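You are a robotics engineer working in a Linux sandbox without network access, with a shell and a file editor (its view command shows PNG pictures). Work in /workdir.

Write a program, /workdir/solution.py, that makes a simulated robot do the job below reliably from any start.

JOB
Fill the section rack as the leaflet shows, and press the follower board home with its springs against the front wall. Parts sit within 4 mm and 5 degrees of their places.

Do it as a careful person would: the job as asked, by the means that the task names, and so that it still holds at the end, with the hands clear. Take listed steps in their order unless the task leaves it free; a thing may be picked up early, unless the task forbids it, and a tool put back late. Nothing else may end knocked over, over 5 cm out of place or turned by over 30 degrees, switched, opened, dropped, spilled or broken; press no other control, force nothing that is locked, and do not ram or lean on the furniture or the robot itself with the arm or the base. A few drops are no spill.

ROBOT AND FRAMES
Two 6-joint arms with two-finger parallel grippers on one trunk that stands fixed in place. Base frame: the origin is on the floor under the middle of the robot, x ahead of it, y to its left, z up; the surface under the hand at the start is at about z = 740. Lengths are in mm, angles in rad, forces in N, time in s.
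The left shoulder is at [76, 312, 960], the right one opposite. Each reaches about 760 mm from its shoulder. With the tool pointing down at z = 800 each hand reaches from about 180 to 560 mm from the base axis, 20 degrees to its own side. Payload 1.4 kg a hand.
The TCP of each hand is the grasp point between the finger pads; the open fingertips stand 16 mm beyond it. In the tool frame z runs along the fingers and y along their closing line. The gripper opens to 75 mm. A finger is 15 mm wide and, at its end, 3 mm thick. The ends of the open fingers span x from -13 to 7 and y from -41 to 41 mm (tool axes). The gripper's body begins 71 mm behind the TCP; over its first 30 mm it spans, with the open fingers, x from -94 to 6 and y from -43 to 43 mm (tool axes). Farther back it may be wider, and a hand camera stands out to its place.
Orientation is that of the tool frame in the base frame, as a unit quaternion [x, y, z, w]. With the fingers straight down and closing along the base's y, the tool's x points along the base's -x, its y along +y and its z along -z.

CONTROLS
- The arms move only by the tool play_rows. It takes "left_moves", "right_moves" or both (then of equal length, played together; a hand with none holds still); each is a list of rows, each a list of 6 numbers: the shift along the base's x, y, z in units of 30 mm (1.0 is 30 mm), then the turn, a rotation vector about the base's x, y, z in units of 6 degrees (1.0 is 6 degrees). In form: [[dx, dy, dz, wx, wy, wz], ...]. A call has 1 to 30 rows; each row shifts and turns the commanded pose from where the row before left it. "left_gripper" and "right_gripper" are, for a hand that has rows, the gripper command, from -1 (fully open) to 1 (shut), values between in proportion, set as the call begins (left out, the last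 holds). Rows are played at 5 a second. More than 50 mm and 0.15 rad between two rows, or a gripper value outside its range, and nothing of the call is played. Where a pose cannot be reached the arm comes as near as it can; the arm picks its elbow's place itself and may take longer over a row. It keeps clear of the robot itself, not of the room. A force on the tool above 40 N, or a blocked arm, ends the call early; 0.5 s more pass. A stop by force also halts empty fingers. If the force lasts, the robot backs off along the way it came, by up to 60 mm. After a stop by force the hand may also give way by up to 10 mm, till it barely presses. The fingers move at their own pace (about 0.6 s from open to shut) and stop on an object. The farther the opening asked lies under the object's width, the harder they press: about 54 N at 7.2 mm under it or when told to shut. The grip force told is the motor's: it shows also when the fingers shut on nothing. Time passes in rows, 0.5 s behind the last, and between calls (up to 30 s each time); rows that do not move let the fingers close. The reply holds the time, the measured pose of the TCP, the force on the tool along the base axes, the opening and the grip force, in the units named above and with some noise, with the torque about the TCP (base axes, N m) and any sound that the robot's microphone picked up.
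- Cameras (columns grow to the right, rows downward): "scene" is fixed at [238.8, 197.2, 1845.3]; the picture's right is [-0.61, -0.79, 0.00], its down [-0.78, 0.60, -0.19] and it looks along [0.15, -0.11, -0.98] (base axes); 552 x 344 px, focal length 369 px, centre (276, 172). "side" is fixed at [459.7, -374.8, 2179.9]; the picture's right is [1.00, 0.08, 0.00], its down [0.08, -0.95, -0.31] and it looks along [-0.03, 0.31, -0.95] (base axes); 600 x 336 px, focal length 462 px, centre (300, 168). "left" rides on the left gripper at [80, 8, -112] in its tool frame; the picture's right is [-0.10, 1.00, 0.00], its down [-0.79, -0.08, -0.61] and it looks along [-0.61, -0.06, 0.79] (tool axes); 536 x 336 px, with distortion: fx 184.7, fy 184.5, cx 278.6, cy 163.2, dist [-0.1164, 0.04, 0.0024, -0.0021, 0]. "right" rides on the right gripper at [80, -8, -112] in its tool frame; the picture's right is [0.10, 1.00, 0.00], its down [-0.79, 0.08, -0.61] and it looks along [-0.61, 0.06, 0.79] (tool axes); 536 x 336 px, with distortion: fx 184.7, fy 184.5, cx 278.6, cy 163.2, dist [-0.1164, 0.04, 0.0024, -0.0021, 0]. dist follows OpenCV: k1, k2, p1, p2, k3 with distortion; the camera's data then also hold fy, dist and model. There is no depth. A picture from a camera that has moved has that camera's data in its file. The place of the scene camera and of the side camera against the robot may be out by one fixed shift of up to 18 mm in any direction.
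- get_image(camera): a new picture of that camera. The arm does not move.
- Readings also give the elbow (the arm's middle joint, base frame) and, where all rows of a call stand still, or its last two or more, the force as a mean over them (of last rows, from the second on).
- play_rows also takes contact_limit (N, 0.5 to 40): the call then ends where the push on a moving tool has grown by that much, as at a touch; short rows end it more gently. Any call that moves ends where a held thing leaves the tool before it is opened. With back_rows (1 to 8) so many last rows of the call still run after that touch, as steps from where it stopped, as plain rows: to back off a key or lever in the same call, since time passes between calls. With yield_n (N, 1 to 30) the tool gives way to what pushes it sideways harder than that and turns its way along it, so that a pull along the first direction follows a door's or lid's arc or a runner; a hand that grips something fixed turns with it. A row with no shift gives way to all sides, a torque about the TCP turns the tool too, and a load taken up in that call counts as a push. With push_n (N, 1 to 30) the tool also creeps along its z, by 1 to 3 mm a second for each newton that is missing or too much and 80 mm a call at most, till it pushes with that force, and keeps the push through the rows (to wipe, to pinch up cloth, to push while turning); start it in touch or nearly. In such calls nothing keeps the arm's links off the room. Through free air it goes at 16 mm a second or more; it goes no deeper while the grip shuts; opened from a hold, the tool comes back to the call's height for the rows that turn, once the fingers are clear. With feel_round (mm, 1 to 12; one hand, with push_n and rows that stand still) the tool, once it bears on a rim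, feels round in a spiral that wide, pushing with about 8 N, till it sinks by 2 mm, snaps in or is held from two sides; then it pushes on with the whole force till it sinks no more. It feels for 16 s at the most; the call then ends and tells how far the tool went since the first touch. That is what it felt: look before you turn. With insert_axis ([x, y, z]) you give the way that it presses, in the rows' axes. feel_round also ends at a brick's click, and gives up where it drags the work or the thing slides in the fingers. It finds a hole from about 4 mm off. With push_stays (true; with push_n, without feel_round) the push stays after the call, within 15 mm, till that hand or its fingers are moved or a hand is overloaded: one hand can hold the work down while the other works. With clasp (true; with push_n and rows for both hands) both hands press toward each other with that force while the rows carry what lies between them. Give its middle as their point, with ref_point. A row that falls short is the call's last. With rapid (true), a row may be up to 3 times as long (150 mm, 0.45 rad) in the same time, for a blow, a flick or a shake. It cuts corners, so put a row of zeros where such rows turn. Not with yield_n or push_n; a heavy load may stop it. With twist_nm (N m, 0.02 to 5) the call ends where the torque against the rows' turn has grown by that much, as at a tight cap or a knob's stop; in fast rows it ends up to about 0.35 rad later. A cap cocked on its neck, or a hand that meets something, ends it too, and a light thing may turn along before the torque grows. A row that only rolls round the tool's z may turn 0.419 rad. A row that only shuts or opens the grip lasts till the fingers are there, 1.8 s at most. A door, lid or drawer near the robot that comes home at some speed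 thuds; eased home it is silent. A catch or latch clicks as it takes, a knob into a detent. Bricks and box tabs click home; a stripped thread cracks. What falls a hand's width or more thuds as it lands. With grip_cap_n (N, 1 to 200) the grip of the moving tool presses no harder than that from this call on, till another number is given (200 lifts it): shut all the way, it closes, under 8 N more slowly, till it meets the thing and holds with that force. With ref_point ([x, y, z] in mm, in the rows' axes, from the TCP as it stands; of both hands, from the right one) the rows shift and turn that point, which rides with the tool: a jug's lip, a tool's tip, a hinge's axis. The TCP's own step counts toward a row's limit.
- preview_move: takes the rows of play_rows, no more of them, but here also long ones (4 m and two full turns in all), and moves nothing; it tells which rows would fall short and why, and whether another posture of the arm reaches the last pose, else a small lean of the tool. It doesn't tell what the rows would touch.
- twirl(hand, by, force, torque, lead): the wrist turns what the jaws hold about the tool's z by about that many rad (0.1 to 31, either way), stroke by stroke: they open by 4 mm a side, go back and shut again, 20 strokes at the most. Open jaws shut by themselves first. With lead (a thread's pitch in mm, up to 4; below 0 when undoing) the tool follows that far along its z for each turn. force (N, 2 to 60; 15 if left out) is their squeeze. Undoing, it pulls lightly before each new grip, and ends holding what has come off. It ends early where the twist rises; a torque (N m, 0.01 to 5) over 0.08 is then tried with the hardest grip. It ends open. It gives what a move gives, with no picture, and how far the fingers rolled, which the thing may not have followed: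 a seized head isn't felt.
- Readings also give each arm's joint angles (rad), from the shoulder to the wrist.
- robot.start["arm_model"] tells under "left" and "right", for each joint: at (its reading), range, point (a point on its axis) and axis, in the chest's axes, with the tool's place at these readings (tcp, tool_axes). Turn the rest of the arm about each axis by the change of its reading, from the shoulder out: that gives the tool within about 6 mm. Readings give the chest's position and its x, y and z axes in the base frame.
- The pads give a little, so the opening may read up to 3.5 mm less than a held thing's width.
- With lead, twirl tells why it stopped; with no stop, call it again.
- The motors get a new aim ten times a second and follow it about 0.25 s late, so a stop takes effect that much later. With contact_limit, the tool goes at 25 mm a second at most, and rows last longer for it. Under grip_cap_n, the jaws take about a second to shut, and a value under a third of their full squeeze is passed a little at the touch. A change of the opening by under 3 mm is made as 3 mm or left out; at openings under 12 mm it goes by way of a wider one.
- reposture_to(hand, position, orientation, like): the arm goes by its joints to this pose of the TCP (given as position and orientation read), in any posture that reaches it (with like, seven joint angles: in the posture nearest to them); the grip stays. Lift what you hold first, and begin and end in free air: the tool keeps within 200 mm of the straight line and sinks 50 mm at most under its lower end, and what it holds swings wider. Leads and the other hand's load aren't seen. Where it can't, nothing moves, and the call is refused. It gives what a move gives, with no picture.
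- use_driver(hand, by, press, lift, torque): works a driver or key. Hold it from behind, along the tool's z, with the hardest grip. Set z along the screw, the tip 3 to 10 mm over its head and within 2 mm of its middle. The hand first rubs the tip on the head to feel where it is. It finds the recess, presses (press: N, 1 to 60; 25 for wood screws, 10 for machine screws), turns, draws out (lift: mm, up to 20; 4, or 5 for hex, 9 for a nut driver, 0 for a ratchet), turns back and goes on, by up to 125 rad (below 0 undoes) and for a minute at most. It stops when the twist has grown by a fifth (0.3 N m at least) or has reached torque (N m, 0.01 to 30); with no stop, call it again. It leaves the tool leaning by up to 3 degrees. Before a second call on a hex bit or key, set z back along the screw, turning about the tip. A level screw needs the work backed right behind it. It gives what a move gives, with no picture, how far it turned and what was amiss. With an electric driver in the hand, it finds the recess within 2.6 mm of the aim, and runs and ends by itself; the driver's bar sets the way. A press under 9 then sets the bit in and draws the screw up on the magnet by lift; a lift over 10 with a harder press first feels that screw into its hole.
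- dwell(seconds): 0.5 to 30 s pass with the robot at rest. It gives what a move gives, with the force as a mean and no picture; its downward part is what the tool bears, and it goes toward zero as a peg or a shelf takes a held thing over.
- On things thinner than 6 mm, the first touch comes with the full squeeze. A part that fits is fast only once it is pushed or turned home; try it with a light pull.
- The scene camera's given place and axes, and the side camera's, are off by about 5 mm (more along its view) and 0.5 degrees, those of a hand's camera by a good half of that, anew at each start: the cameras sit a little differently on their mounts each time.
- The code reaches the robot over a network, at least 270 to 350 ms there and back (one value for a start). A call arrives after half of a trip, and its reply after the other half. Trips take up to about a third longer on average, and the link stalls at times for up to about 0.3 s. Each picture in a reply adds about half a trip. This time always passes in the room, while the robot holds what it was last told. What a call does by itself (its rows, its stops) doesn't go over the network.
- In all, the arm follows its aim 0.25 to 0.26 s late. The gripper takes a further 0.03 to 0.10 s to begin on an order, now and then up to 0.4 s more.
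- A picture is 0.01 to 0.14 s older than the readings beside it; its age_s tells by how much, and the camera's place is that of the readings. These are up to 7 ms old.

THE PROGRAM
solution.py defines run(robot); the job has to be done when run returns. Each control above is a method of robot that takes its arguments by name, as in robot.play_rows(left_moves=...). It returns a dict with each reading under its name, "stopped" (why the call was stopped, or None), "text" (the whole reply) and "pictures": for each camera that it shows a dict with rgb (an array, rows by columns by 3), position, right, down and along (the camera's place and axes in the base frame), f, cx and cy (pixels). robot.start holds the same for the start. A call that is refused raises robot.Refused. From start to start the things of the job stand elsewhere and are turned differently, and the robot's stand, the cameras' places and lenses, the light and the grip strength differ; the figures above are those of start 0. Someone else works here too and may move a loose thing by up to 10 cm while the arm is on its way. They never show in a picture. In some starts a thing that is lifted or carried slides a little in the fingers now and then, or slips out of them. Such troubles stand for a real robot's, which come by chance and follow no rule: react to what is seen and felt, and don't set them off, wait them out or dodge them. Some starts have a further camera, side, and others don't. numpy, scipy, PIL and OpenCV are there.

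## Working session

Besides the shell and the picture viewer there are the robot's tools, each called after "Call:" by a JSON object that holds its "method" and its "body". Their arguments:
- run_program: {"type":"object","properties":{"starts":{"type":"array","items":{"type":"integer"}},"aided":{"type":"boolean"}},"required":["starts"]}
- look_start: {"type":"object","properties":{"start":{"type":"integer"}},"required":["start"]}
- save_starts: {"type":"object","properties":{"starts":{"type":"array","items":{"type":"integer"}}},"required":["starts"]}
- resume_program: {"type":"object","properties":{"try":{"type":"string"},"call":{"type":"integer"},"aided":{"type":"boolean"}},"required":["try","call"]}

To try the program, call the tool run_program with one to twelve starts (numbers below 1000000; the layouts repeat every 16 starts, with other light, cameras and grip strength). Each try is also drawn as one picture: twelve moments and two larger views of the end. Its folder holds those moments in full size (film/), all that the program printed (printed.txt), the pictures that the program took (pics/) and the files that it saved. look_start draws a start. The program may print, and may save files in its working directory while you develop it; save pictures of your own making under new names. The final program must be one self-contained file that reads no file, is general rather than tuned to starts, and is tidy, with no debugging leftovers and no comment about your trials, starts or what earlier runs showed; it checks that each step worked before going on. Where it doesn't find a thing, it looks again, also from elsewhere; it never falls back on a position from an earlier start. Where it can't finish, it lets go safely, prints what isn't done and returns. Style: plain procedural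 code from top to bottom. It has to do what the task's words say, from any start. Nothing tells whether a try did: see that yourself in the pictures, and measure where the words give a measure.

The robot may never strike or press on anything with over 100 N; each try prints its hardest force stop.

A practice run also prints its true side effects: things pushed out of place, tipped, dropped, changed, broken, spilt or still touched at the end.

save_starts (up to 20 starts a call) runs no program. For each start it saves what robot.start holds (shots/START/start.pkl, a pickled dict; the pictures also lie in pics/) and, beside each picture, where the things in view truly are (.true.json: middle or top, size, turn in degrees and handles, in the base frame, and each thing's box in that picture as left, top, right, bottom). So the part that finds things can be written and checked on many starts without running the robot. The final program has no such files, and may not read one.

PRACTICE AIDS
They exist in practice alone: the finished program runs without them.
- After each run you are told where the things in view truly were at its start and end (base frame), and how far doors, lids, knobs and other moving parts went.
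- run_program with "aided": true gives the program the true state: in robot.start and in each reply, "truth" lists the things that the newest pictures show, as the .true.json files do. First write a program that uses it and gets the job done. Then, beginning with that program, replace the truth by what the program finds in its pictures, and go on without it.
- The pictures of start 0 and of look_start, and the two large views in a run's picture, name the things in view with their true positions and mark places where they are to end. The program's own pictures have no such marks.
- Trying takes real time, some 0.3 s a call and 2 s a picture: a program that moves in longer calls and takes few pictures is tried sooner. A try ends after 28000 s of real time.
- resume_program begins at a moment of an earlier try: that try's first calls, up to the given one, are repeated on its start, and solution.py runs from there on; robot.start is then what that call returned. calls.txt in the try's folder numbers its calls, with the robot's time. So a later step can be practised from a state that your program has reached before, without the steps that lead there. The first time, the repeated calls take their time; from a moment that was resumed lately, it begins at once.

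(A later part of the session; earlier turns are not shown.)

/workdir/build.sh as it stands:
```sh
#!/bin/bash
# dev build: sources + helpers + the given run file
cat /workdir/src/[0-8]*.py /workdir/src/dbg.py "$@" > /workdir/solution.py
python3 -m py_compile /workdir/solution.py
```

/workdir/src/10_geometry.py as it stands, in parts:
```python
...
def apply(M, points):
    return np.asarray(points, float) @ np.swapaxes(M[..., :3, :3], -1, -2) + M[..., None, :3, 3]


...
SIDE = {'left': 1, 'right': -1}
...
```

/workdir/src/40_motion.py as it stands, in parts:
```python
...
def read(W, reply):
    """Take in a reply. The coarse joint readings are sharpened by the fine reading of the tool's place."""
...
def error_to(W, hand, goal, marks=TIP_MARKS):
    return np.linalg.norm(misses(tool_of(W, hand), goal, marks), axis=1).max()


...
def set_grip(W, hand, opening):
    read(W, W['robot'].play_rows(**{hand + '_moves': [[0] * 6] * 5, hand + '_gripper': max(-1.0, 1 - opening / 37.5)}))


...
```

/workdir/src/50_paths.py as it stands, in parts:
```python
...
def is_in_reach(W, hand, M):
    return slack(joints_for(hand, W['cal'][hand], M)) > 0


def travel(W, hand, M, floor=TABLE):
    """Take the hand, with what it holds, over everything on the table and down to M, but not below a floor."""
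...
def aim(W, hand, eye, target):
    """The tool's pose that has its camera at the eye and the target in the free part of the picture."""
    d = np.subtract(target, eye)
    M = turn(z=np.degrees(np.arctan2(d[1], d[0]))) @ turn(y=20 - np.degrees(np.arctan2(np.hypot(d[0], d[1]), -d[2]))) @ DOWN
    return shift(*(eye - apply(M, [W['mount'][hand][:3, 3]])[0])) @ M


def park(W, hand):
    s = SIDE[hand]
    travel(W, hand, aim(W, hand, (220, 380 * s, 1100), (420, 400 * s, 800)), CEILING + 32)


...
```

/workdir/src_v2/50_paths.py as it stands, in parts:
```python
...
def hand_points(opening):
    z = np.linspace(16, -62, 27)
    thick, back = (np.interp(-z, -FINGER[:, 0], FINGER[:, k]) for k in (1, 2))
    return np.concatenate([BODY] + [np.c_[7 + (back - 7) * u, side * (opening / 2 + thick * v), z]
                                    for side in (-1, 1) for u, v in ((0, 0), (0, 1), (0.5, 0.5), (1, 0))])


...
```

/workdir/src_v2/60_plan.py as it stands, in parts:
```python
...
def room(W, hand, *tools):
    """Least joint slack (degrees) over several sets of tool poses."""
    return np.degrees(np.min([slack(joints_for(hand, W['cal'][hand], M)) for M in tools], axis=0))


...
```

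```bash
cd /workdir && cat src/40_motion.py src/50_paths.py src/60_plan.py
```

```text
# ---------------------------------------------------------------- moving
# A joint moves only once its command leads it by a friction band. Each move adds that lead, and
# learns from where the joint came to rest.

BAND = np.radians([0.45, 0.75, 0.55, 0.8, 0.7, 0.8])
BAND_PER_LOAD = np.radians([0.8, 0.6, 0.0])
SCATTER = np.radians([0.07, 0.14, 0.17, 0.17, 0.1, 0.1])
JOINT_SETS = [[j for j in range(6) if bits >> j & 1] for bits in range(1, 64)]
TIP_MARKS = np.array([(40, 0, 10), (-40, 0, 10), (0, 0, -30)], float)


def read(W, reply):
    """Take in a reply. The coarse joint readings are sharpened by the fine reading of the tool's place."""
    W['reading'] = reply
    for hand in HANDS:
        q = np.delete(reply[hand + '_joint angles'], 2)
        places = forward(hand, q + np.eye(7, 6, -1) * 1e-4)[:, :3, 3]
        J = (places[1:] - places[0]).T / 1e-4
        W['joints'][hand] = q + J.T @ np.linalg.solve(J @ J.T + 1e4 * np.eye(3), reply[hand + '_position'] - places[0])
        W['opening'][hand] = reply[hand + '_gripper_width']


def new_world(robot):
    W = {'robot': robot, 'joints': {}, 'opening': {}, 'things': [], 'random': np.random.default_rng(0),
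         'cal': {hand: np.zeros(len(ARM_SPREAD)) for hand in HANDS}, 'cov': np.diag(np.tile(ARM_SPREAD, 2) ** 2),
         'lead': {hand: np.zeros((2, 6)) for hand in HANDS}}
    for cal in W['cal'].values():
        cal[SAG], cal[BASE] = np.radians([0.4, -0.1, 0.6]), spread_of(0, 0, 0, 0, -0.5, 0)
    read(W, robot.start)
    W['trimmed_at'] = dict(W['joints'])
    W['command'] = {hand: forward(hand, W['joints'][hand]) for hand in HANDS}
    W['mount'] = {hand: inverse(W['command'][hand]) @ camera_of(robot.start['pictures'][hand]) for hand in HANDS}
    return W


def lead_for(W, hand, q, way):
    """What to add to the command of joints that go up (1), down (-1) or are to rest (0)."""
    band = BAND.copy()
    band[1:4] += BAND_PER_LOAD * np.abs(loads(q))
    down, up = W['lead'][hand]
    return way * band + np.where(way > 0, up, np.where(way < 0, down, (up + down) / 2))


def play(W, hand, commands):
    """Send joint commands as rows."""
    rows, last = [], W['command'][hand]
    for M in forward(hand, np.clip(commands, Q_LOW + 0.004, Q_HIGH - 0.004)):
        for step in between(last, M, 29.0 if np.linalg.norm(M[:3, 3] - last[:3, 3]) < 49 else 25.0):
            # the robot takes rows to 0.1 mm and 0.0001 rad
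            moved = np.round(step[:3, 3] - last[:3, 3], 1)
            turned = np.round(untwist(step @ inverse(last))[3:], 4)
            rows.append(np.r_[moved / 30, np.degrees(turned) / 6].tolist())
            last = pose(twist(np.r_[0, 0, 0, turned])[:3, :3] @ last[:3, :3], last[:3, 3] + moved)
    for first in range(0, len(rows), 30):
        reply = W['robot'].play_rows(**{hand + '_moves': rows[first:first + 30]})
        read(W, reply)
        W['command'][hand] = forward(hand, W['joints'][hand])
        need(not reply['stopped'] and 'out of reach' not in reply['text'], f"the {hand} arm stopped short: {reply['stopped']}")
    W['command'][hand] = last


def follow(W, hand, path, learn=False):
    """Lead the joints along a path of motor angles, one row each."""
    held, way, commands = W['joints'][hand], np.zeros(6), []
    for q in path:
        moving = np.abs(q - held) > 0.0006
        way, held = np.where(moving, np.sign(q - held), way), np.where(moving, q, held)
        commands.append(q + lead_for(W, hand, q, way))
    goal = path[-1]
    play(W, hand, np.array(commands + [commands[-1]] * 3 + [goal + lead_for(W, hand, goal, np.zeros(6))]))
    if learn:
        W['lead'][hand] += 0.6 * np.clip(goal - W['joints'][hand], -0.01, 0.01) * [way < 0, way > 0]


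def go_through(W, hand, tools, step=15.0, learn=False):
    """Take the tool in straight lines through poses."""
    tools = [tool_of(W, hand)] + tools
    path = joints_for(hand, W['cal'][hand], np.concatenate([between(A, B, step) for A, B in zip(tools, tools[1:])]))
    need(slack(path).min() > -0.02, f'a pose is out of the {hand} arm\'s reach')
    follow(W, hand, path, learn)


def misses(M, goal, marks):
    """The ways (mm) that marks on the tool have to go from M to the goal; height counts half."""
    return (apply(goal, marks) - apply(M, marks)) * [1, 1, 0.5]


def error_to(W, hand, goal, marks=TIP_MARKS):
    return np.linalg.norm(misses(tool_of(W, hand), goal, marks), axis=1).max()


def nudge(W, hand, goal, marks):
    """Motor angles that bring the marks near the goal by moving few joints."""
    q, here = W['joints'][hand], tool_of(W, hand)
    miss = misses(here, goal, marks).ravel()
    J = misses(here, true_tool(hand, W['cal'][hand], q + np.eye(6) * 1e-4), marks).reshape(6, -1).T / 1e-4
    nudges = [(np.inf, q)]
    for joints in JOINT_SETS:
        dq = np.zeros(6)
        dq[joints] = np.linalg.solve(J[:, joints].T @ J[:, joints] + 400 * np.eye(len(joints)), J[:, joints].T @ miss)
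        if slack(q + dq) > 0:
            nudges.append((((miss - J @ dq) ** 2).sum() + 0.3 * ((J * SCATTER)[:, joints] ** 2).sum(), q + dq))
    return min(nudges, key=lambda result: result[0])[1]


def settle(W, hand, goal, within, marks=TIP_MARKS):
    """Bring marks on the tool to where they are at the goal, in free air."""
    for _ in range(10):
        error = error_to(W, hand, goal, marks)
        if error < within:
            return
        if error > 6:
            go_through(W, hand, [goal], learn=True)
        else:
            follow(W, hand, [nudge(W, hand, goal, marks)], learn=True)
    need(error_to(W, hand, goal, marks) < 5, f'the {hand} hand does not come to its goal')


def set_grip(W, hand, opening):
    read(W, W['robot'].play_rows(**{hand + '_moves': [[0] * 6] * 5, hand + '_gripper': max(-1.0, 1 - opening / 37.5)}))


def snap(W, hand):
    return make_view(W, hand, W['robot'].get_image(camera=hand)['pictures'][hand])


# ---------------------------------------------------------------- ways through the air

CEILING = TABLE + RACK_HEIGHT
MARGIN = np.radians(2.5)


def carried_points(W, hand):
    thing = held_by(W, hand)
    load = [apply(thing['pose'], thing_points(thing['kind']))] if thing else []
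    return np.concatenate([hand_points(W['opening'][hand])] + load)


def joint_steps(a, b, step=0.07):
    n = int(np.abs((b - a) * [1, 1, 0.8, 0.6, 0.6, 0.5]).max() / step) + 1
    return a + (b - a) * np.arange(1, n + 1)[:, None] / n


def raised(W, hand, q, points, height):
    """The same arm with its shoulder raised until all points are above a height."""
    q = q.copy()
    for _ in range(8):
        short = height - apply(true_tool(hand, W['cal'][hand], q), points)[..., 2].min(-1)
        q[..., 1] -= np.maximum(short, 0) / 500
    return q


def way_up(W, hand, points, height):
    """Motor angles that lift the lowest point straight up, leaning outward where the wrist needs it."""
    M = tool_of(W, hand)
    low = apply(M, points)
    low = low[low[:, 2] < low[:, 2].min() + 8].mean(0)
    out = np.r_[low[:2] - shoulder(hand)[:2], 0]
    axis = np.cross(out / np.linalg.norm(out), [0, 0, 1])
    path, lean = [], 0.0
    while apply(M, points)[:, 2].min() < height:
        up = 12.0 * (len(path) + 1)
        for lean in np.arange(lean, 40):
            M = shift(*low + [0, 0, up]) @ turn(*axis * lean) @ shift(*-low) @ tool_of(W, hand)
            q = joints_for(hand, W['cal'][hand], M)
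            if slack(q) > min(MARGIN, slack(W['joints'][hand])):
                break
        else:
            break
        path.append(q)
    return path


def is_in_reach(W, hand, M):
    return slack(joints_for(hand, W['cal'][hand], M)) > 0


def travel(W, hand, M, floor=TABLE):
    """Take the hand, with what it holds, over everything on the table and down to M, but not below a floor."""
    need(is_in_reach(W, hand, M), f'a pose is out of the {hand} arm\'s reach')
    points = carried_points(W, hand)
    goal = raised(W, hand, joints_for(hand, W['cal'][hand], M), points, floor)
    path = way_up(W, hand, points, CEILING + 12)
    start = path[-1] if path else W['joints'][hand]
    over = raised(W, hand, np.r_[[start], joint_steps(start, goal)], points, CEILING + 32)
    path += list(joint_steps(start, over[0], 0.04)) + list(over) + [over[-1]] + list(joint_steps(over[-1], goal, 0.025))
    follow(W, hand, np.array(path))


def aim(W, hand, eye, target):
    """The tool's pose that has its camera at the eye and the target in the free part of the picture."""
    d = np.subtract(target, eye)
    M = turn(z=np.degrees(np.arctan2(d[1], d[0]))) @ turn(y=20 - np.degrees(np.arctan2(np.hypot(d[0], d[1]), -d[2]))) @ DOWN
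    return shift(*(eye - apply(M, [W['mount'][hand][:3, 3]])[0])) @ M


def park(W, hand):
    s = SIDE[hand]
    travel(W, hand, aim(W, hand, (220, 380 * s, 1100), (420, 400 * s, 800)), CEILING + 32)


def watch(W, hand, busy):
    """Take the idle hand to where its camera shows the rack from the side, clear of the other hand's poses."""
    middle = apply(rack_of(W)['pose'], [(0, 0, 130)])[0]
    room = cKDTree(apply(np.array(busy), carried_points(W, other(hand))).reshape(-1, 3))
    for aside in (220, 270, 320, 380, 450):
        goal = aim(W, hand, (max(middle[0] - 200, 190), middle[1] + aside * SIDE[hand], 1060), middle)
        if is_in_reach(W, hand, goal) and room.query(apply(goal, hand_points(75)))[0].min() > 50:
            if error_to(W, hand, goal) > 20:
                travel(W, hand, goal)
                set_grip(W, hand, 75)
            return
    park(W, hand)


# ---------------------------------------------------------------- places and grasps

SEAT = {'section': RACK_FLOOR, 'separator': 16.0, 'follower': RACK_FLOOR}
SEPARATOR_TOP = SEAT['separator'] + HEIGHT['separator']
ROWS = (SLOTS[0] + 25.7, SLOTS[1] + 25.7, SLOTS[2] + 25.7, SLOTS[2] - 25.4)
COLUMNS = (-54.3, 54.3)
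# The leaflet's order; the places of one step may be filled in any order.
STEPS = ([('separator', [shift(0, y, SEAT['separator'])]) for y in SLOTS]
         + [('section', [shift(x, y, SEAT['section']) for x in COLUMNS]) for y in ROWS]
         + [('follower', [shift(0, -97.5, SEAT['follower'])])])
TIP = {'section': 4.0, 'separator': 4.0, 'follower': 2.5}


def pinch(x, y, z, heading, lean, tilt=0, depth=0):
    """The tool in a thing's frame, with its fingertips so deep past a point. It leans about its closing line."""
    return shift(x, y, z) @ turn(z=heading) @ turn(x=tilt) @ turn(y=lean) @ DOWN @ shift(z=depth - 16)


def grasp_set(width, drags, grasps):
    poses, costs = zip(*grasps)
    return {'width': width, 'drags': drags, 'poses': np.array(poses), 'costs': np.array(costs, float)}


def top_grasps(kind, width, depth, aside, tilts, span):
    """Grasps across a part's top edge that keep the fingers within a span of its middle."""
    grasps = []
    for heading, lean, tilt, along in product((0, 180), range(-35, 36, 5), tilts, (0, -0.5, 0.5, -1, 1)):
        M = pinch(along * aside, 0, HEIGHT[kind] - 1.5, heading, lean, tilt, depth + width / 2 * abs(np.sin(np.radians(tilt))))
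        points = apply(M, hand_points(width))
        if np.abs(points[points[:, 2] < HEIGHT[kind], 0]).max() < span:
            grasps.append((M, (lean / 25) ** 2 + (tilt / 9) ** 2 + 0.7 * along ** 2))
    return grasp_set(width, False, grasps)


LIFTS = {'section': top_grasps('section', 2 * NOTCH, 8, 15, (0, -5, 5, -10, 10), 36),
         'separator': top_grasps('separator', 2.0, 20, 50, (0,), 110),
         'follower': top_grasps('follower', 10.0, 12, 25, (0,), 55)}
# A section that is too far to be lifted is dragged by the front strip of a side wall, the rack by its rim.
DRAGS = {'section': grasp_set(3.0, True, [(turn(z=face) @ pinch(x, -16.5, 72, 90, -lean), 4 + (lean - 50) / 20)
                                          for face, x, lean in product((0, 180), (-52.5, 52.5), (50, 57, 64))]),
         'rack': grasp_set(11.5, True, [(turn(z=side) @ pinch(0, -out, RACK_HEIGHT, heading, lean, 0, 18), (lean / 20) ** 2)
                                        for (side, out), heading, lean in product(((0, 119.5), (90, 115), (180, 119.5), (270, 115)),
                                                                                  (0, 180), (0, -15, 15))])}


def posed(kind, place, x, y, height, tip_x=0.0, tip_y=0.0):
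    """A pose beside a place in the rack, tipped about the rack's axes, with its lowest corner at a height."""
    M = turn(x=tip_x) @ turn(y=tip_y)
    low = apply(M, foot_points(kind))[:, 2].min()
    return shift(place[0, 3] + x, place[1, 3] + y, height - low) @ M @ pose(place[:3, :3])


def low_end(rack, hand, place):
    """The sign of the rack's x at the end that goes in first: the one at a side wall, or else the nearer one."""
    return np.sign(place[0, 3] or apply(inverse(rack), [shoulder(hand)])[0, 0])


def arrival(rack, hand, kind, place):
    return posed(kind, place, 0, 0, RACK_HEIGHT + 14, 0, TIP[kind] * low_end(rack, hand, place))


def open_places(W, places):
    return [M for M in places if not any(np.allclose(M[:3, 3], t['place'][:3, 3]) for t in placed(W))]


# ---------------------------------------------------------------- choosing what to do
# A way is a thing, a hand, a grasp and a goal, with a cost that grows as the arm loses its sureness.

def strain(W, hand, tools, bent):
    """The cost of being near a joint's end, or of an elbow bent by less than so many degrees, at the worst of the poses."""
    q = joints_for(hand, W['cal'][hand], np.array(tools))
    spare, elbow = np.degrees(slack(q).min(0)), np.degrees(q[..., 2].min(0))
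    return np.where(spare > 2.5, 0.6 * np.maximum(0, 9 - spare) + (np.maximum(0, bent - elbow) / 8) ** 2, np.inf)


def picking(W, hand, tools):
    return strain(W, hand, [tools, tools @ shift(z=-40), shift(z=25) @ tools], 48)


def placing(W, rack, hand, kind, place, grasps):
    poses = [place, arrival(rack, hand, kind, place), posed(kind, place, 0, 0, SEPARATOR_TOP)]
    poses += [posed(kind, place, 0, 0, SEPARATOR_TOP, 7)] * (kind == 'section')
    return strain(W, hand, [rack @ M @ grasps for M in poses], 62)


def spins(kind, places):
    return [place @ turn(z=angle) for place in places for angle in ((0,) if kind == 'follower' else (0, 180))]


def solids_but(W, thing):
    return [(t['kind'], t['pose']) for t in W['things'] if t is not thing and not t['hand']]


def best_of(costs, count):
    return [k for k in np.argsort(costs)[:count] if np.isfinite(costs[k])]


def has_room(W, way, M):
    """Whether the open hand can come down to its grasp on the thing at M, and leave it again."""
    at = M @ way['grasp']
    tools = np.array([at, at @ shift(z=-20), at @ shift(z=-40), shift(z=30) @ at @ shift(z=-40)])
    return clearance(apply(tools, hand_points(way['width'] + 16)), solids_but(W, way['thing'])).min() > 2


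def release_height(W, thing, place, grasp, opening):
    """The lowest height in the rack at which the fingers have room to let go of a part, or None."""
    heights = np.arange(place[2, 3], 30)
    tools = np.array([rack_of(W)['pose'] @ posed(thing['kind'], place, 0, 0, height) @ grasp for height in heights])
    fits = clearance(apply(tools, hand_points(opening)), solids_but(W, thing)) > 1
    return heights[fits.argmax()] if fits.any() else None


def ways_in(W, rack, things, places, count):
    """The cheapest ways to bring one of the things to one of the places."""
    kind, ways = things[0]['kind'], []
    grasps = LIFTS[kind]
    for hand in HANDS:
        picks = [grasps['costs'] + picking(W, hand, thing['pose'] @ grasps['poses']) for thing in things]
        for place in spins(kind, places):
            put = placing(W, rack, hand, kind, place, grasps['poses'])
            for thing, pick in zip(things, picks):
                ways += [{'cost': pick[k] + put[k], 'thing': thing, 'hand': hand, 'grasp': grasps['poses'][k],
                          'width': grasps['width'], 'goal': place} for k in best_of(pick + put, count)]
    return sorted(ways, key=lambda way: way['cost'])


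def best_way_in(W, things, places):
    for way in ways_in(W, rack_of(W)['pose'], things, places, 12):
        if (has_room(W, way, way['thing']['pose'])
                and release_height(W, way['thing'], way['goal'], way['grasp'], way['width'] + 4) is not None):
            return way
    return None


def easiest_hold(W, rack, kind, places, hands=HANDS):
    """The (cost, hand, grasp) that suits one of the places best, wherever the part may come from."""
    grasps = LIFTS[kind]
    holds = [(grasps['costs'] + placing(W, rack, hand, kind, place, grasps['poses']), hand) for hand in hands for place in places]
    costs, hand = min(holds, key=lambda hold: hold[0].min())
    return costs.min(), hand, grasps['poses'][costs.argmin()]


def free_spots(W, thing, keep_out):
    """Poses on the known part of the table where a thing stands well clear of everything else."""
    low, high = W['table']
    spots = np.array([shift(*p) for p in grid(low[0], high[0], low[1], high[1], TABLE, TABLE)])
    spots = (spots[:, None] @ about(2, np.radians(yaw_of(thing['pose']) + np.arange(0, 360, 15)))).reshape(-1, 4, 4)
    feet = apply(spots, foot_points(thing['kind']))
    free = ((feet[..., :2] > low) & (feet[..., :2] < high)).all((1, 2))
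    for kind, M in solids_but(W, thing) + W['stands'] + keep_out:
        free[free] = gap(feet[free], kind, M) > 18
    return spots[free]


def can_slide(W, way):
    """Whether nothing stands in the straight way of a dragged thing and its hand."""
    thing = way['thing']
    points = np.r_[thing_points(thing['kind']), apply(way['grasp'], hand_points(way['width']))]
    path = shift(z=10) @ between(thing['pose'], way['goal'], 15)
    return clearance(apply(path, points), solids_but(W, thing)).min() > 4


def best_move(W, things, keep_out, next_hold=None):
    """The cheapest way to stand one of the things on a free spot, from which a hand can take it with a next grasp."""
    ways = []
    for thing in things:
        spots = free_spots(W, thing, keep_out)
        toll = np.linalg.norm(spots[:, :3, 3] - thing['pose'][:3, 3], axis=1) / 150 + (1 - spots[:, :3, 0] @ thing['pose'][:3, 0])
        if next_hold:
            toll = toll + 2 * picking(W, next_hold[0], spots @ next_hold[1])
        spots, toll = spots[best_of(toll, 1500)], toll[best_of(toll, 1500)]
        for hand, grasps in product(HANDS, [sets[thing['kind']] for sets in (LIFTS, DRAGS) if thing['kind'] in sets]):
            pick = grasps['costs'] + picking(W, hand, thing['pose'] @ grasps['poses'])
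            for k in best_of(pick, 8):
                at = spots @ grasps['poses'][k]
                costs = pick[k] + toll + strain(W, hand, [at, shift(z=25 if grasps['drags'] else 130) @ at], 48)
                ways += [{'cost': costs[n], 'thing': thing, 'hand': hand, 'grasp': grasps['poses'][k], 'width': grasps['width'],
                          'drags': grasps['drags'], 'goal': spots[n]} for n in best_of(costs, 25)]
    for way in sorted(ways, key=lambda way: way['cost'])[:400]:
        if has_room(W, way, way['thing']['pose']) and has_room(W, way, way['goal']) and (not way['drags'] or can_slide(W, way)):
            return way
    return None


def in_the_way(W, goal):
    """The ground that the rack sweeps on its way to a goal, and the loose things on it."""
    swept = [('rack', M) for M in between(rack_of(W)['pose'], goal, 20)]
    return swept, [t for t in loose(W) if min(gap(apply(t['pose'], foot_points(t['kind'])), *solid) for solid in swept) < 7]


def rack_cost(W, rack):
    """What it costs to fill the open places with the rack at a pose."""
    costs = []
    for kind, places in STEPS:
        things = [t for t in loose(W) if t['kind'] == kind]
        for place in open_places(W, places) if things else []:
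            left, right = (min(easiest_hold(W, rack, kind, [place], [hand])[0], 20) for hand in HANDS)
            if kind == 'section':
                costs.append(0.9 * min(left, right) + 0.1 * max(left, right))
            else:
                ways = ways_in(W, rack, things, [place], 1)
                costs.append(ways[0]['cost'] if ways else min(left, right) + (5 if kind == 'follower' else 30))
    return max(costs, default=0) + 0.1 * sum(costs)


def best_rack_move(W):
    """The way to drag the rack that pays best, or None if it may stay. Sections may be in that way."""
    rack, grasps = rack_of(W), DRAGS['rack']
    best, least = None, rack_cost(W, rack['pose']) - 1
    for dx, dy in product(range(0, -161, -20), range(-60, 61, 20)):
        goal = shift(dx, dy) @ rack['pose']
        blockers = in_the_way(W, goal)[1]
        toll = np.hypot(dx, dy) / 35 + 1.5 * len(blockers)
        if (toll > least or apply(goal, foot_points('rack'))[:, 0].min() < max(W['table'][0][0] - 30, 215)
                or any(t['kind'] != 'section' for t in blockers)):
            continue
        cost = toll + rack_cost(W, goal)
        if cost < least:
            best, least = goal, cost
    ways = []
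    for hand in HANDS if best is not None else []:
        costs = grasps['costs'] + sum(picking(W, hand, M @ grasps['poses']) for M in (rack['pose'], best))
        # a pull from the front keeps the rack straight
        costs += (rack['pose'] @ grasps['poses'])[:, 0, 3] / 50
        ways += [{'cost': costs[k], 'thing': rack, 'hand': hand, 'grasp': grasps['poses'][k], 'width': grasps['width'],
                  'drags': True, 'goal': best} for k in best_of(costs, 10)]
    return min((way for way in ways if has_room(W, way, rack['pose'])), key=lambda way: way['cost'], default=None)
```

```bash
cd /workdir && cat src/65_handle.py src/70_insert.py src/80_job.py src/dbg.py
```

```text
# ---------------------------------------------------------------- looking and holding

PINCH = shift(z=8)


def look(W, hands, *wanted):
    """Take pictures into the estimate; they must show the wanted things. Any of these may have slid or swung."""
    views = [snap(W, hand) for hand in hands]
    # separators in their stand are too easily taken for one another
    things = [t for t in W['things'] if t in wanted or t['kind'] != 'separator' or t not in loose(W)]
    for doubt, tries in ((1, len(hands)), (4, 12)):
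        moved_to(W, rack_of(W), rack_of(W)['pose'], doubt * spread_of(1, 1, 0, 0, 0, 0.3))
        for thing in wanted:
            if thing['hand']:
                unsettle(W, [thing], PINCH, doubt * spread_of(0.5, 0.1, 0.5, 0.3, 3 if len(hands) > 1 else 1, 0.3))
            elif thing in loose(W):
                unsettle(W, [thing], thing['pose'], doubt * spread_of(2.5, 2.5, 0, 0, 0, 1.5))
        update(W, views, things, tries)
        if all(is_seen(thing, 0.58) for thing in wanted):
            return
    for thing in wanted:
        need(is_seen(thing), f"the {thing['kind']} is not where it should be")


def is_gripping(W, hand, width):
    return max(0.45, width - 6) < W['opening'][hand] < width + 2.5


def grab(W, way):
    """Find the thing from close by and shut the fingers on it."""
    hand, thing, grasp = way['hand'], way['thing'], way['grasp']
    travel(W, hand, thing['pose'] @ grasp @ shift(z=-40), CEILING - 30 * (grasp[2, 2] > -0.7))
    set_grip(W, hand, way['width'] + 18)
    look(W, [hand], thing)
    settle(W, hand, thing['pose'] @ grasp @ shift(z=-25), 3)
    settle(W, hand, thing['pose'] @ grasp, 1.3)
    set_grip(W, hand, 0)
    need(is_gripping(W, hand, way['width']), f"the fingers have missed the {thing['kind']}")


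def pick(W, way):
    hand, thing = way['hand'], way['thing']
    grab(W, way)
    # the fingers centre a thing and turn it square to them, but a section can rock on its thin rail
    rail = thing['kind'] == 'section'
    off = untwist(inverse(tool_of(W, hand)) @ thing['pose'] @ way['grasp'] @ PINCH) - untwist(PINCH)
    thing['hand'], thing['home'] = hand, thing['pose']
    put_at(W, thing, PINCH @ twist(off * [1, 0, 1, rail, 1, 0]) @ inverse(way['grasp'] @ PINCH),
           spread_of(1.5, 0.5, 1.5, 2 if rail else 0.5, 1.5, 0.5), PINCH)
    go_through(W, hand, [shift(z=25) @ tool_of(W, hand)])
    need(is_gripping(W, hand, way['width']), f"the {thing['kind']} has slipped out")
    look(W, [hand], thing)


def let_go(W, hand, opening, M, spread):
    """Open the fingers and note that the held thing stands at about M."""
    thing = held_by(W, hand)
    follow(W, hand, [W['joints'][hand]])
    set_grip(W, hand, opening)
    thing['hand'] = None
    put_at(W, thing, M, spread)


def back_off(W, hand):
    go_through(W, hand, [tool_of(W, hand) @ shift(z=-40)])


def marks_of(thing):
    """Marks on the tool by which a held thing is steered: the ends of its foot and a point above."""
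    x = HALF[thing['kind']][0]
    return apply(thing['pose'], [(x, 0, 0), (-x, 0, 0), (0, 0, 40)])


def set_down(W, thing, spot):
    """Stand the held thing on a spot of the table."""
    hand, kind = thing['hand'], thing['kind']
    travel(W, hand, shift(z=CEILING + 12 - spot[2, 3]) @ spot @ inverse(thing['pose']))
    look(W, [hand], thing)
    settle(W, hand, shift(z=CEILING + 5 - spot[2, 3]) @ spot @ inverse(thing['pose']), 3, marks_of(thing))
    settle(W, hand, shift(z=8) @ spot @ inverse(thing['pose']), 1.5, marks_of(thing))
    follow(W, hand, [nodded(W, hand, W['joints'][hand], mm) for mm in (3, 6, 9, 12, 14)])
    let_go(W, hand, LIFTS[kind]['width'] + 16, upright(pose_of(W, thing), spot[2, 3]), standing(kind, 2, 1))
    back_off(W, hand)
    look(W, [hand], thing)


def drag(W, way):
    """Slide a thing over the table to its goal."""
    hand, thing = way['hand'], way['thing']
    grab(W, way)
    hold = inverse(thing['pose']) @ tool_of(W, hand)
    go_through(W, hand, [shift(z=2) @ M @ hold for M in (thing['pose'], way['goal'])] + [way['goal'] @ hold], 6)
    follow(W, hand, [W['joints'][hand]])
    set_grip(W, hand, way['width'] + 18)
    moved_to(W, thing, upright(tool_of(W, hand) @ inverse(hold), TABLE), standing(thing['kind'], 3, 2))
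    back_off(W, hand)
    look(W, [hand], thing)


def make_room(W, way, goal):
    """Take the idle hand out of the way that the other will go, to a thing and on to its goal."""
    at, to = way['thing']['pose'] @ way['grasp'], goal @ way['grasp']
    ends = [tool_of(W, way['hand']), shift(z=40) @ at, at, shift(z=140) @ at, shift(z=40) @ to, to]
    watch(W, other(way['hand']), ends[:1] + [M for A, B in zip(ends, ends[1:]) for M in between(A, B, 40)])


def move(W, way):
    """Bring a thing to another spot of the table."""
    make_room(W, way, shift(z=140 * (not way['drags'])) @ way['goal'])
    if way['drags']:
        drag(W, way)
    else:
        pick(W, way)
        set_down(W, way['thing'], way['goal'])


def nodded(W, hand, q, mm):
    """Motor angles with the shoulder alone lowered so that the tool sinks by so much."""
    reach = np.linalg.norm((forward(hand, q)[:3, 3] - shoulder(hand))[:2]) - 20
    return q + [0, mm / reach, 0, 0, 0, 0]


# ---------------------------------------------------------------- putting parts into the rack

def tool_for(W, thing, M):
    """The tool's pose that has its held thing at M in the rack's frame."""
    return rack_of(W)['pose'] @ M @ inverse(thing['pose'])


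def in_rack(W, thing):
    return inverse(rack_of(W)['pose']) @ pose_of(W, thing)


def foot_heights(W, thing):
    return apply(in_rack(W, thing), foot_points(thing['kind']))[:, 2]


def lead(W, thing, *poses, step=2.5):
    """Lead a held thing through poses in the rack's frame."""
    go_through(W, thing['hand'], [tool_for(W, thing, M) for M in poses], step)


def line_up(W, thing, M, above, within):
    """Look and correct until the shoulder alone can bring the held thing down to M."""
    hand = thing['hand']
    for _ in range(3):
        q = joints_for(hand, W['cal'][hand], tool_for(W, thing, M))
        goal = true_tool(hand, W['cal'][hand], nodded(W, hand, q, -above))
        need(slack(q) > 0, f"the {thing['kind']} cannot be brought to its place as it is held")
        error = error_to(W, hand, goal, marks_of(thing))
        settle(W, hand, goal, within, marks_of(thing))
        if error < 5:
            break
        look(W, HANDS, rack_of(W), thing)


def dip(W, thing, height):
    """Sink the held thing's lowest corner to a height in the rack. One joint alone keeps its line best."""
    hand, way = thing['hand'], foot_heights(W, thing).min() - height
    follow(W, hand, [nodded(W, hand, W['joints'][hand], way * k / 4) for k in range(1, 5)])


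def seen_heights(W, thing):
    look(W, HANDS, rack_of(W), thing)
    return foot_heights(W, thing)


def enter_separator(W, thing, place, stray):
    """One corner goes into its slot first, then the other. Returns whether both are in."""
    s, rim = low_end(rack_of(W)['pose'], thing['hand'], place), RACK_HEIGHT
    line_up(W, thing, posed('separator', place, -0.9 * s, stray, rim - 0.5, 0, 4 * s), 4.5, 0.8)
    dip(W, thing, rim - 10)
    if seen_heights(W, thing).min() > rim - 2.5:
        return False
    line_up(W, thing, posed('separator', place, 0.1 * s, stray, rim - 10.4, 0, 2.5 * s), 4.5, 0.8)
    dip(W, thing, rim - 20)
    return seen_heights(W, thing).max() < rim - 2.5


def enter_rim(W, thing, place, y):
    """One end goes in first and feels for the side wall, then the other end follows. Returns whether both are in."""
    kind, s, rim = thing['kind'], low_end(rack_of(W)['pose'], thing['hand'], place), RACK_HEIGHT
    line_up(W, thing, posed(kind, place, -3 * s, y, rim, 0, TIP[kind] * s), 5, 1.3)
    dip(W, thing, rim - 6)
    lead(W, thing, posed(kind, place, 2 * s, y, rim - 7, 0, TIP[kind] * s), posed(kind, place, 1.5 * s, y, rim - 10))
    return seen_heights(W, thing).max() < rim - 4


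def enter_section(W, thing, place, stray):
    """Below the rim, the front edge drops behind its separator and pushes it on. Returns whether it is in its cell."""
    s, top, front = np.sign(place[0, 3]), SEPARATOR_TOP, place[1, 3] < SLOTS[2]
    if not enter_rim(W, thing, place, (-5 if front else -1.5) + stray):
        return False
    if front:
        steps = [(-5, top - 8), (1.5, top - 16)]
    else:
        steps = [(2.5 + stray, top + 2, 7), (2.5 + stray, top - 6, 7), (-2, top - 6, 7), (-2, top - 10, 3), (-1, top - 16)]
    lead(W, thing, *[posed('section', place, s, *step) for step in steps])
    return seen_heights(W, thing).max() < top - 5


def enter_follower(W, thing, place, stray):
    return enter_rim(W, thing, place, stray - 3)


ENTER = {'separator': enter_separator, 'section': enter_section, 'follower': enter_follower}


def insert(W, thing, place):
    """Bring the held part into the rack, lower it as far as the fingers have room, and let it go."""
    hand, kind = thing['hand'], thing['kind']
    above = tool_for(W, thing, arrival(rack_of(W)['pose'], hand, kind, place))
    travel(W, hand, above)
    watch(W, other(hand), list(between(above, tool_for(W, thing, place), 40)) + [above])
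    look(W, HANDS, rack_of(W), thing)
    for stray in (0, 0, -0.7, 0.7, -1.2, 1.2):
        if ENTER[kind](W, thing, place, stray):
            break
        lead(W, thing, shift(z=RACK_HEIGHT + 6 - foot_heights(W, thing).min()) @ in_rack(W, thing), step=5)
    else:
        raise Trouble(f'the {kind} does not go in')
    opening = LIFTS[kind]['width'] + (4 if kind == 'section' else 10)
    height = release_height(W, thing, place, inverse(thing['pose']), opening) or 30
    first = min(92, foot_heights(W, thing).min() - 5)
    lead(W, thing, posed(kind, place, 0, 0, first), posed(kind, place, 0, 0, height + 8), step=8)
    lead(W, thing, posed(kind, place, 0, 0, height - 4 * (height == place[2, 3])))
    let_go(W, hand, opening, rack_of(W)['pose'] @ place, spread_of(1.5, 1, 4, 0.7, 0.5, 0.5))
    thing['place'] = place
    go_through(W, hand, [shift(z=45) @ tool_of(W, hand)], 6)
    look(W, HANDS, rack_of(W), thing)


# ---------------------------------------------------------------- the job

# The left camera's places and what it looks at; the right one's are their mirror images.
LOOKOUTS = (((220, 380, 1100), (420, 400, 800)), ((170, 300, 1090), (290, 150, 790)), ((230, 200, 1110), (430, 20, 830)),
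            ((330, 280, 1060), (450, 20, 830)), ((330, 480, 1060), (460, 280, 800)), ((230, 520, 1070), (430, 500, 800)),
            ((340, 170, 1050), (560, 220, 800)), ((300, 240, 1060), (450, 430, 790)), ((210, 150, 1070), (310, 330, 790)))


def survey(W, stray):
    """Views of the whole table by the free hands, from places that stray from the lookouts by up to so much."""
    views = []
    for hand in HANDS:
        park(W, hand)
    for hand in HANDS:
        if not held_by(W, hand):
            set_grip(W, hand, 75)
            for lookout in LOOKOUTS:
                eye, target = (np.array(lookout) + W['random'].uniform(-stray, stray, (2, 3)) * [1, 1, 0]) * [1, SIDE[hand], 1]
                if is_in_reach(W, hand, aim(W, hand, eye, target)):
                    travel(W, hand, aim(W, hand, eye, target), CEILING + 32)
                    views.append(snap(W, hand))
            park(W, hand)
    return views


def note_table(W):
    """The stands stay where the boards were found, and the table reaches at least as far as things stand on it."""
    W['stands'] = [('stand', t['pose']) for t in loose(W) if t['kind'] != 'section']
    feet = np.concatenate([apply(M, foot_points(kind))[:, :2] for kind, M in solids_but(W, None) + W['stands']])
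    W['table'] = feet.min(0), np.minimum(feet.max(0), (rack_of(W)['pose'][0, 3] + 90, np.inf))


def take_stock(W):
    """Find the rack and, if both hands are free, the loose parts."""
    views = []
    for stray in (0, 30, 45):
        views += survey(W, stray)
        found = find_rack_again(W, views) if W['things'] else find_rack(W, views)
        if found and (any(held_by(W, hand) for hand in HANDS) or find_parts(W, views)):
            break
    need(found, 'the rack is not to be found')
    if 'table' not in W:
        note_table(W)


def bring_rack_near(W):
    """Drag the rack to where the arms are sure of its far places; sections in its way are moved aside first."""
    for _ in range(6):
        way = best_rack_move(W)
        if way is None:
            return
        swept, blockers = in_the_way(W, way['goal'])
        if blockers:
            way = best_move(W, blockers, swept)
            need(way, 'there is no room to bring the rack nearer')
        move(W, way)


def fetch(W, kind, places):
    """Pick up a part for one of the places. Where none can be held well for them, one is first stood elsewhere."""
    things = [t for t in loose(W) if t['kind'] == kind]
    need(things, f'a {kind} is missing')
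    least, hand, grasp = easiest_hold(W, rack_of(W)['pose'], kind, places)
    way = best_way_in(W, things, places)
    for _ in range(3 * (kind != 'separator')):
        if way and way['cost'] < least + 5:
            break
        aside = best_move(W, things, [], (hand, grasp))
        if not aside and not way:
            aside = best_move(W, things, [], (other(hand), grasp))
        if aside:
            move(W, aside)
            way = best_way_in(W, things, places)
    need(way, f'no {kind} can be brought to its place')
    make_room(W, way, rack_of(W)['pose'] @ arrival(rack_of(W)['pose'], way['hand'], kind, way['goal']))
    pick(W, way)
    return way['thing'], way['goal']


def fill_rack(W):
    for kind, places in STEPS:
        while open_places(W, places):
            insert(W, *fetch(W, kind, open_places(W, places)))


def run(robot):
    W = new_world(robot)
    take_stock(W)
    bring_rack_near(W)
    fill_rack(W)
    for hand in HANDS:
        park(W, hand)

# ---- development helpers
import pickle, copy, time, builtins, os, traceback
np.set_printoptions(suppress=True, linewidth=200, precision=2)
LOG = []
KINDS = {'section rack': 'rack', 'comb section': 'section', 'separator': 'separator', 'sprung follower board': 'follower'}
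OFFLINE = os.environ.get('OFFLINE') == '1'
if not OFFLINE:
    OUT = open('out.txt', 'w', buffering=1)
    def say(*a, **k): builtins.print(*a, file=OUT, **k)
    def print(*a, **k): say('PRINT', *a); builtins.print(*a, **k)
else:
    say = builtins.print
def freeze(W):
    return copy.deepcopy({k: v for k, v in W.items() if k not in ('robot', 'reading', 'views')})
def save_log():
    pickle.dump(LOG, open('log.pkl', 'wb'))
def truth_things(truth):
    out = []
    for t in truth:
        if t['name'] in KINDS and abs(t['centre'][1]) < 650:
            M = shift(t['centre'][0], t['centre'][1], t['foot_top_z'][0]) @ turn(z=t['yaw'])
            if KINDS[t['name']] == 'follower': M = M @ shift(y=5.6)
            out.append((KINDS[t['name']], M))
    return out
def overlay(W, view, k=2):
    im = np.clip(view['rgb'][..., ::-1] * (220 / np.percentile(view['rgb'], 97)), 0, 255).astype(np.uint8)
    im = cv2.resize(im, None, fx=k, fy=k, interpolation=cv2.INTER_CUBIC)
    if not W['things']: return im
    uv, n, style, J, owner, edge = edge_points(W, view, W['things'], np.zeros(len(W['cov'])))
    for u, o in zip((uv + .5) * k - .5, owner):
        cv2.circle(im, (int(round(u[0])), int(round(u[1]))), 1, (0, 0, 255) if W['things'][o]['hand'] else (0, 200, 0), -1)
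    return im
def show(M):
    return '%s %s' % (np.round(M[:3, 3], 1), np.round(Rotation.from_matrix(M[:3, :3]).as_euler('ZYX', degrees=True), 1))
def showv(M):
    v = untwist(M); return '%s %s' % (np.round(v[:3], 1), np.round(np.degrees(v[3:]), 1))
def showcal(W, h):
    c = W['cal'][h]; return '%s dq %s sag %s base %s mount %s %s' % (h[0], np.degrees(c[OFFSET]).round(1), np.degrees(c[SAG]).round(1), c[BASE].round(1), c[MOUNT][:3].round(1), np.degrees(c[MOUNT][3:]).round(1))
def centre_of(W, t): return apply(pose_of(W, t), [[0, 0, HEIGHT[t['kind']] / 2]])[0]
def truth_rel(W, t):
    T = W.get('truth')
    try:
        r = [x for x in T if x['name'] == 'section rack'][0]
        c = centre_of(W, t); x = min((x for x in T if KINDS.get(x['name']) == t['kind']), key=lambda x: np.linalg.norm(np.subtract(x['centre'], c)))
    except Exception: return ''
    R = shift(*r['centre'][:2], TABLE) @ turn(z=r['yaw'])
    return 'T %s tilt %s foot %.0f R %.0f %.0f %.0f' % (apply(inverse(R), [x['centre']])[0].round(1), x['tilt'], x['foot_top_z'][0] - TABLE, *r['centre'][:2], r['yaw'])
def est_rel(W, t):
    M = in_rack(W, t); z = foot_heights(W, t)
    N = M @ turn(z=180 * (M[0, 0] < 0))
    return 'c %s z %.1f..%.1f rot %s' % (apply(M, [[0, 0, HEIGHT[t['kind']] / 2]])[0].round(1), z.min(), z.max(), np.degrees(untwist(N)[3:]).round(1))
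def save_state(W, name):
    pickle.dump(freeze(W), open(name + '.pkl', 'wb')); say('STATE', name, 't', W['reading']['t'], 'calls', CALLS[0])
def load_state(robot, f):
    W = pickle.load(open(f, 'rb')); W['robot'] = Counted(robot); read(W, robot.start); return W
CALLS = [0]; NPIC = [0]; VIEWS = []; NSTATE = [0]
class Counted:
    def __init__(s, r): s.r = r; s.start = r.start; s.Refused = r.Refused
    def __getattr__(s, n):
        f = getattr(s.r, n)
        def g(*a, **k):
            CALLS[0] += 1
            r = f(*a, **k)
            if n == 'get_image': s.truth = r.get('truth') or []
            else:
                L = [l for l in r.get('text', '').split('\n') if l and not l.startswith(('t:', 'left_', 'right_', 'chest', 'truth', 'truly'))]
                if r.get('stopped') or any('reach' in l or 'ound' in l or 'heard' in l for l in L): say('  !!', n, r.get('stopped'), [l[:300] for l in L], [np.degrees(np.delete(r[h + '_joint angles'], 2)).round() for h in HANDS if h + '_moves' in k])
            return r
        return g
def wrap(name):
    def deco(f):
        inner = globals()[name]
        globals()[name] = lambda *a, **k: f(inner, *a, **k)
    return deco
def caller(): return [f.name for f in traceback.extract_stack() if f.name not in ('<lambda>', '_', 'caller', 'seen_heights')][-1]
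if not OFFLINE:
    @wrap('new_world')
    def _(f, robot):
        W = f(robot); W['robot'] = Counted(robot); return W
    @wrap('snap')
    def _(f, W, hand):
        v = f(W, hand); VIEWS.append(v)
        W['truth'] = (W.get('truth', []) if len(VIEWS) > 1 else []) + W['robot'].truth
        return v
    @wrap('look')
    def _(f, W, hands, *wanted):
        VIEWS.clear(); before = freeze(W); NPIC[0] += 1; who = caller()
        try: f(W, hands, *wanted)
        finally:
            LOG.append(dict(kind='look', n=NPIC[0], before=before, wanted=[W['things'].index(t) for t in wanted], views=[{k: x for k, x in v.items() if k not in ('image', 'slopes')} for v in VIEWS], truth=W.get('truth')))
            pickle.dump(LOG.pop(), open('look_%03d.pkl' % NPIC[0], 'wb'))
            cv2.imwrite('ov_%03d.jpg' % NPIC[0], np.vstack([overlay(W, v) for v in VIEWS]))
            t = wanted[-1]
            say('  %3d %-9s %s' % (NPIC[0], who[:9], '/'.join('%d' % (100 * t['seen'][1]) + '(%d)' % t['seen'][0] * (t['seen'][0] < 30) for t in wanted)), est_rel(W, t) if t['kind'] != 'rack' else show(t['pose']), truth_rel(W, t))
    @wrap('take_stock')
    def _(f, W):
        VIEWS.clear(); before = freeze(W); NSTATE[0] += 1
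        try: f(W)
        finally:
            pickle.dump((before, [{k: x for k, x in v.items() if k not in ('image', 'slopes')} for v in VIEWS], W.get('truth')), open('stock_%d.pkl' % NSTATE[0], 'wb'))
            say('stock', len(VIEWS), 'views', ' '.join('%s(%.0f,%.0f,%.0f)' % (t['kind'][:3], *t['pose'][:2, 3], yaw_of(t['pose'])) for t in W['things'] if t['place'] is None))
            for h in HANDS: say('  ', showcal(W, h))
        save_state(W, 's%d' % NSTATE[0])
    @wrap('grab')
    def _(f, W, way):
        t = way['thing']
        say('--', t['kind'], W['things'].index(t), 'at', t['pose'][:2, 3].round(), way['hand'], 'cost %.1f' % way['cost'], 'G', show(way['grasp']), '->', way['goal'][:2, 3].round(), round(yaw_of(way['goal'])), 't', W['reading']['t'])
        try: f(W, way)
        finally: say('      grip', W['opening'][way['hand']])
    @wrap('fetch')
    def _(f, W, *a):
        NSTATE[0] += 1; save_state(W, 's%d' % NSTATE[0]); return f(W, *a)
    @wrap('let_go')
    def _(f, W, hand, *a):
        say('      let go', est_rel(W, held_by(W, hand)), 'F', W['reading'][hand + '_wrist_force']); f(W, hand, *a)
    @wrap('line_up')
    def _(f, W, t, M, *a):
        f(W, t, M, *a); say('      lined    ', est_rel(W, t), 'q3 %.0f' % np.degrees(W['joints'][t['hand']][2]))
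    @wrap('need')
    def _(f, c, why):
        if not c: say('TROUBLE', why, 'in', '>'.join(x.name for x in traceback.extract_stack() if x.name not in ('<lambda>', '_') and x.name in globals()))
        f(c, why)
    @wrap('run')
    def _(f, robot):
        try: f(robot)
        except Exception: say(traceback.format_exc()[-900:]); builtins.print('CRASH')
```

```bash
cd /workdir && python3 - <<'EOF'
import re
p='src/50_paths.py'
s=open(p).read()
old=s[s.index("    for aside in (220, 270, 320, 380, 450):"):s.index("    park(W, hand)\n", s.index("def watch"))]
new='''    for aside in (220, 260, 300, 350, 400, 460):
        goal = aim(W, hand, (max(middle[0] - 200, 190), middle[1] + aside * SIDE[hand], 1060), middle)
        if is_in_reach(W, hand, goal) and room.query(apply(goal, hand_points(75)))[0].min() > 90:
            if error_to(W, hand, goal) > 20:
                travel(W, hand, goal)
                set_grip(W, hand, 75)
            return
'''
s=s.replace(old,new)
open(p,'w').write(s)
EOF
./build.sh && cat core.py && cat ex/r1.py | head -40
```

```text
import glob,os; os.environ["OFFLINE"]="1"
for _f in sorted(glob.glob('/workdir/src/[0-9]*.py'))+['/workdir/src/dbg.py']:
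    exec(compile(open(_f).read(),_f,'exec'),globals())
from mont import mont
import json,sys
class FakeRobot:
    def __init__(s,start): s.start=start
def start_of(n): return pickle.load(open(f'/workdir/shots/{n}/start.pkl','rb'))
def truth_of(n): return truth_things(json.load(open(f'/workdir/shots/{n}/pics/000_side.true.json'))['things'])
def rundir(run): return sorted(glob.glob('/workdir/runs/%s'%run))[-1]
def look_of(run,n):
    """world, views, wanted and truth of a logged look"""
    e=pickle.load(open(rundir(run)+'/look_%03d.pkl'%n,'rb')); W=e['before']; W['truth']=e['truth']
    return W,[dict(v,image=smoothed(v['rgb'])) for v in e['views']],[W['things'][k] for k in e['wanted']]
def stock_of(run,n=1):
    W,views,T=pickle.load(open(rundir(run)+'/stock_%d.pkl'%n,'rb'))
    return W,[dict(v,image=smoothed(v['rgb'])) for v in views],T
def state_of(run,n): return pickle.load(open(rundir(run)+'/s%d.pkl'%n,'rb'))
def rectify(W,v,M,x0,x1,y0,y1,k):
    xs,ys=np.meshgrid(np.arange(x0,x1,1/k),np.arange(y1,y0,-1/k))
    P=apply(inverse(eye_of(W,v))@M,np.c_[xs.ravel(),ys.ravel(),0*xs.ravel()])
    uv=project(v,P)[0].reshape(xs.shape+(2,)).astype(np.float32)
    return cv2.remap(v['rgb'][...,::-1],uv[...,0],uv[...,1],cv2.INTER_CUBIC)
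def survey_of(n):
    W,views,T=pickle.load(open(glob.glob('/workdir/runs/01[78]_start%d/survey.pkl'%n)[0],'rb'))
    for v in views: v['image']=smoothed(v['rgb'])
    return W,views,truth_things(T)

def run(robot):
    import re
    W = load_state(robot, '/workdir/runs/019_start13/s1.pkl')
    T = {h: forward(h, W['joints'][h]) for h in HANDS}; rng = np.random.default_rng(1); out = []
    for k in range(90):
        h = HANDS[k % 2]
        d = np.r_[rng.uniform(-60, 90), -SIDE[h] * rng.uniform(60, 200), rng.uniform(0, 160) if h == 'left' else rng.uniform(-100, 100)]
        w = np.r_[rng.uniform(-15, 15, 2), rng.uniform(-70, 70)]
        n = 30
        r = robot.preview_move(**{h + '_moves': [np.r_[d / 30 / n, w / 6 / n].tolist()] * n})
        m = re.search(r'row (\d+): ([^;]*);', r['text'])
        if m: out.append((h, d, w, int(m.group(1)), m.group(2)))
    pickle.dump((T, W['opening'], out), open('probe.pkl', 'wb')); say(r['text'])
```

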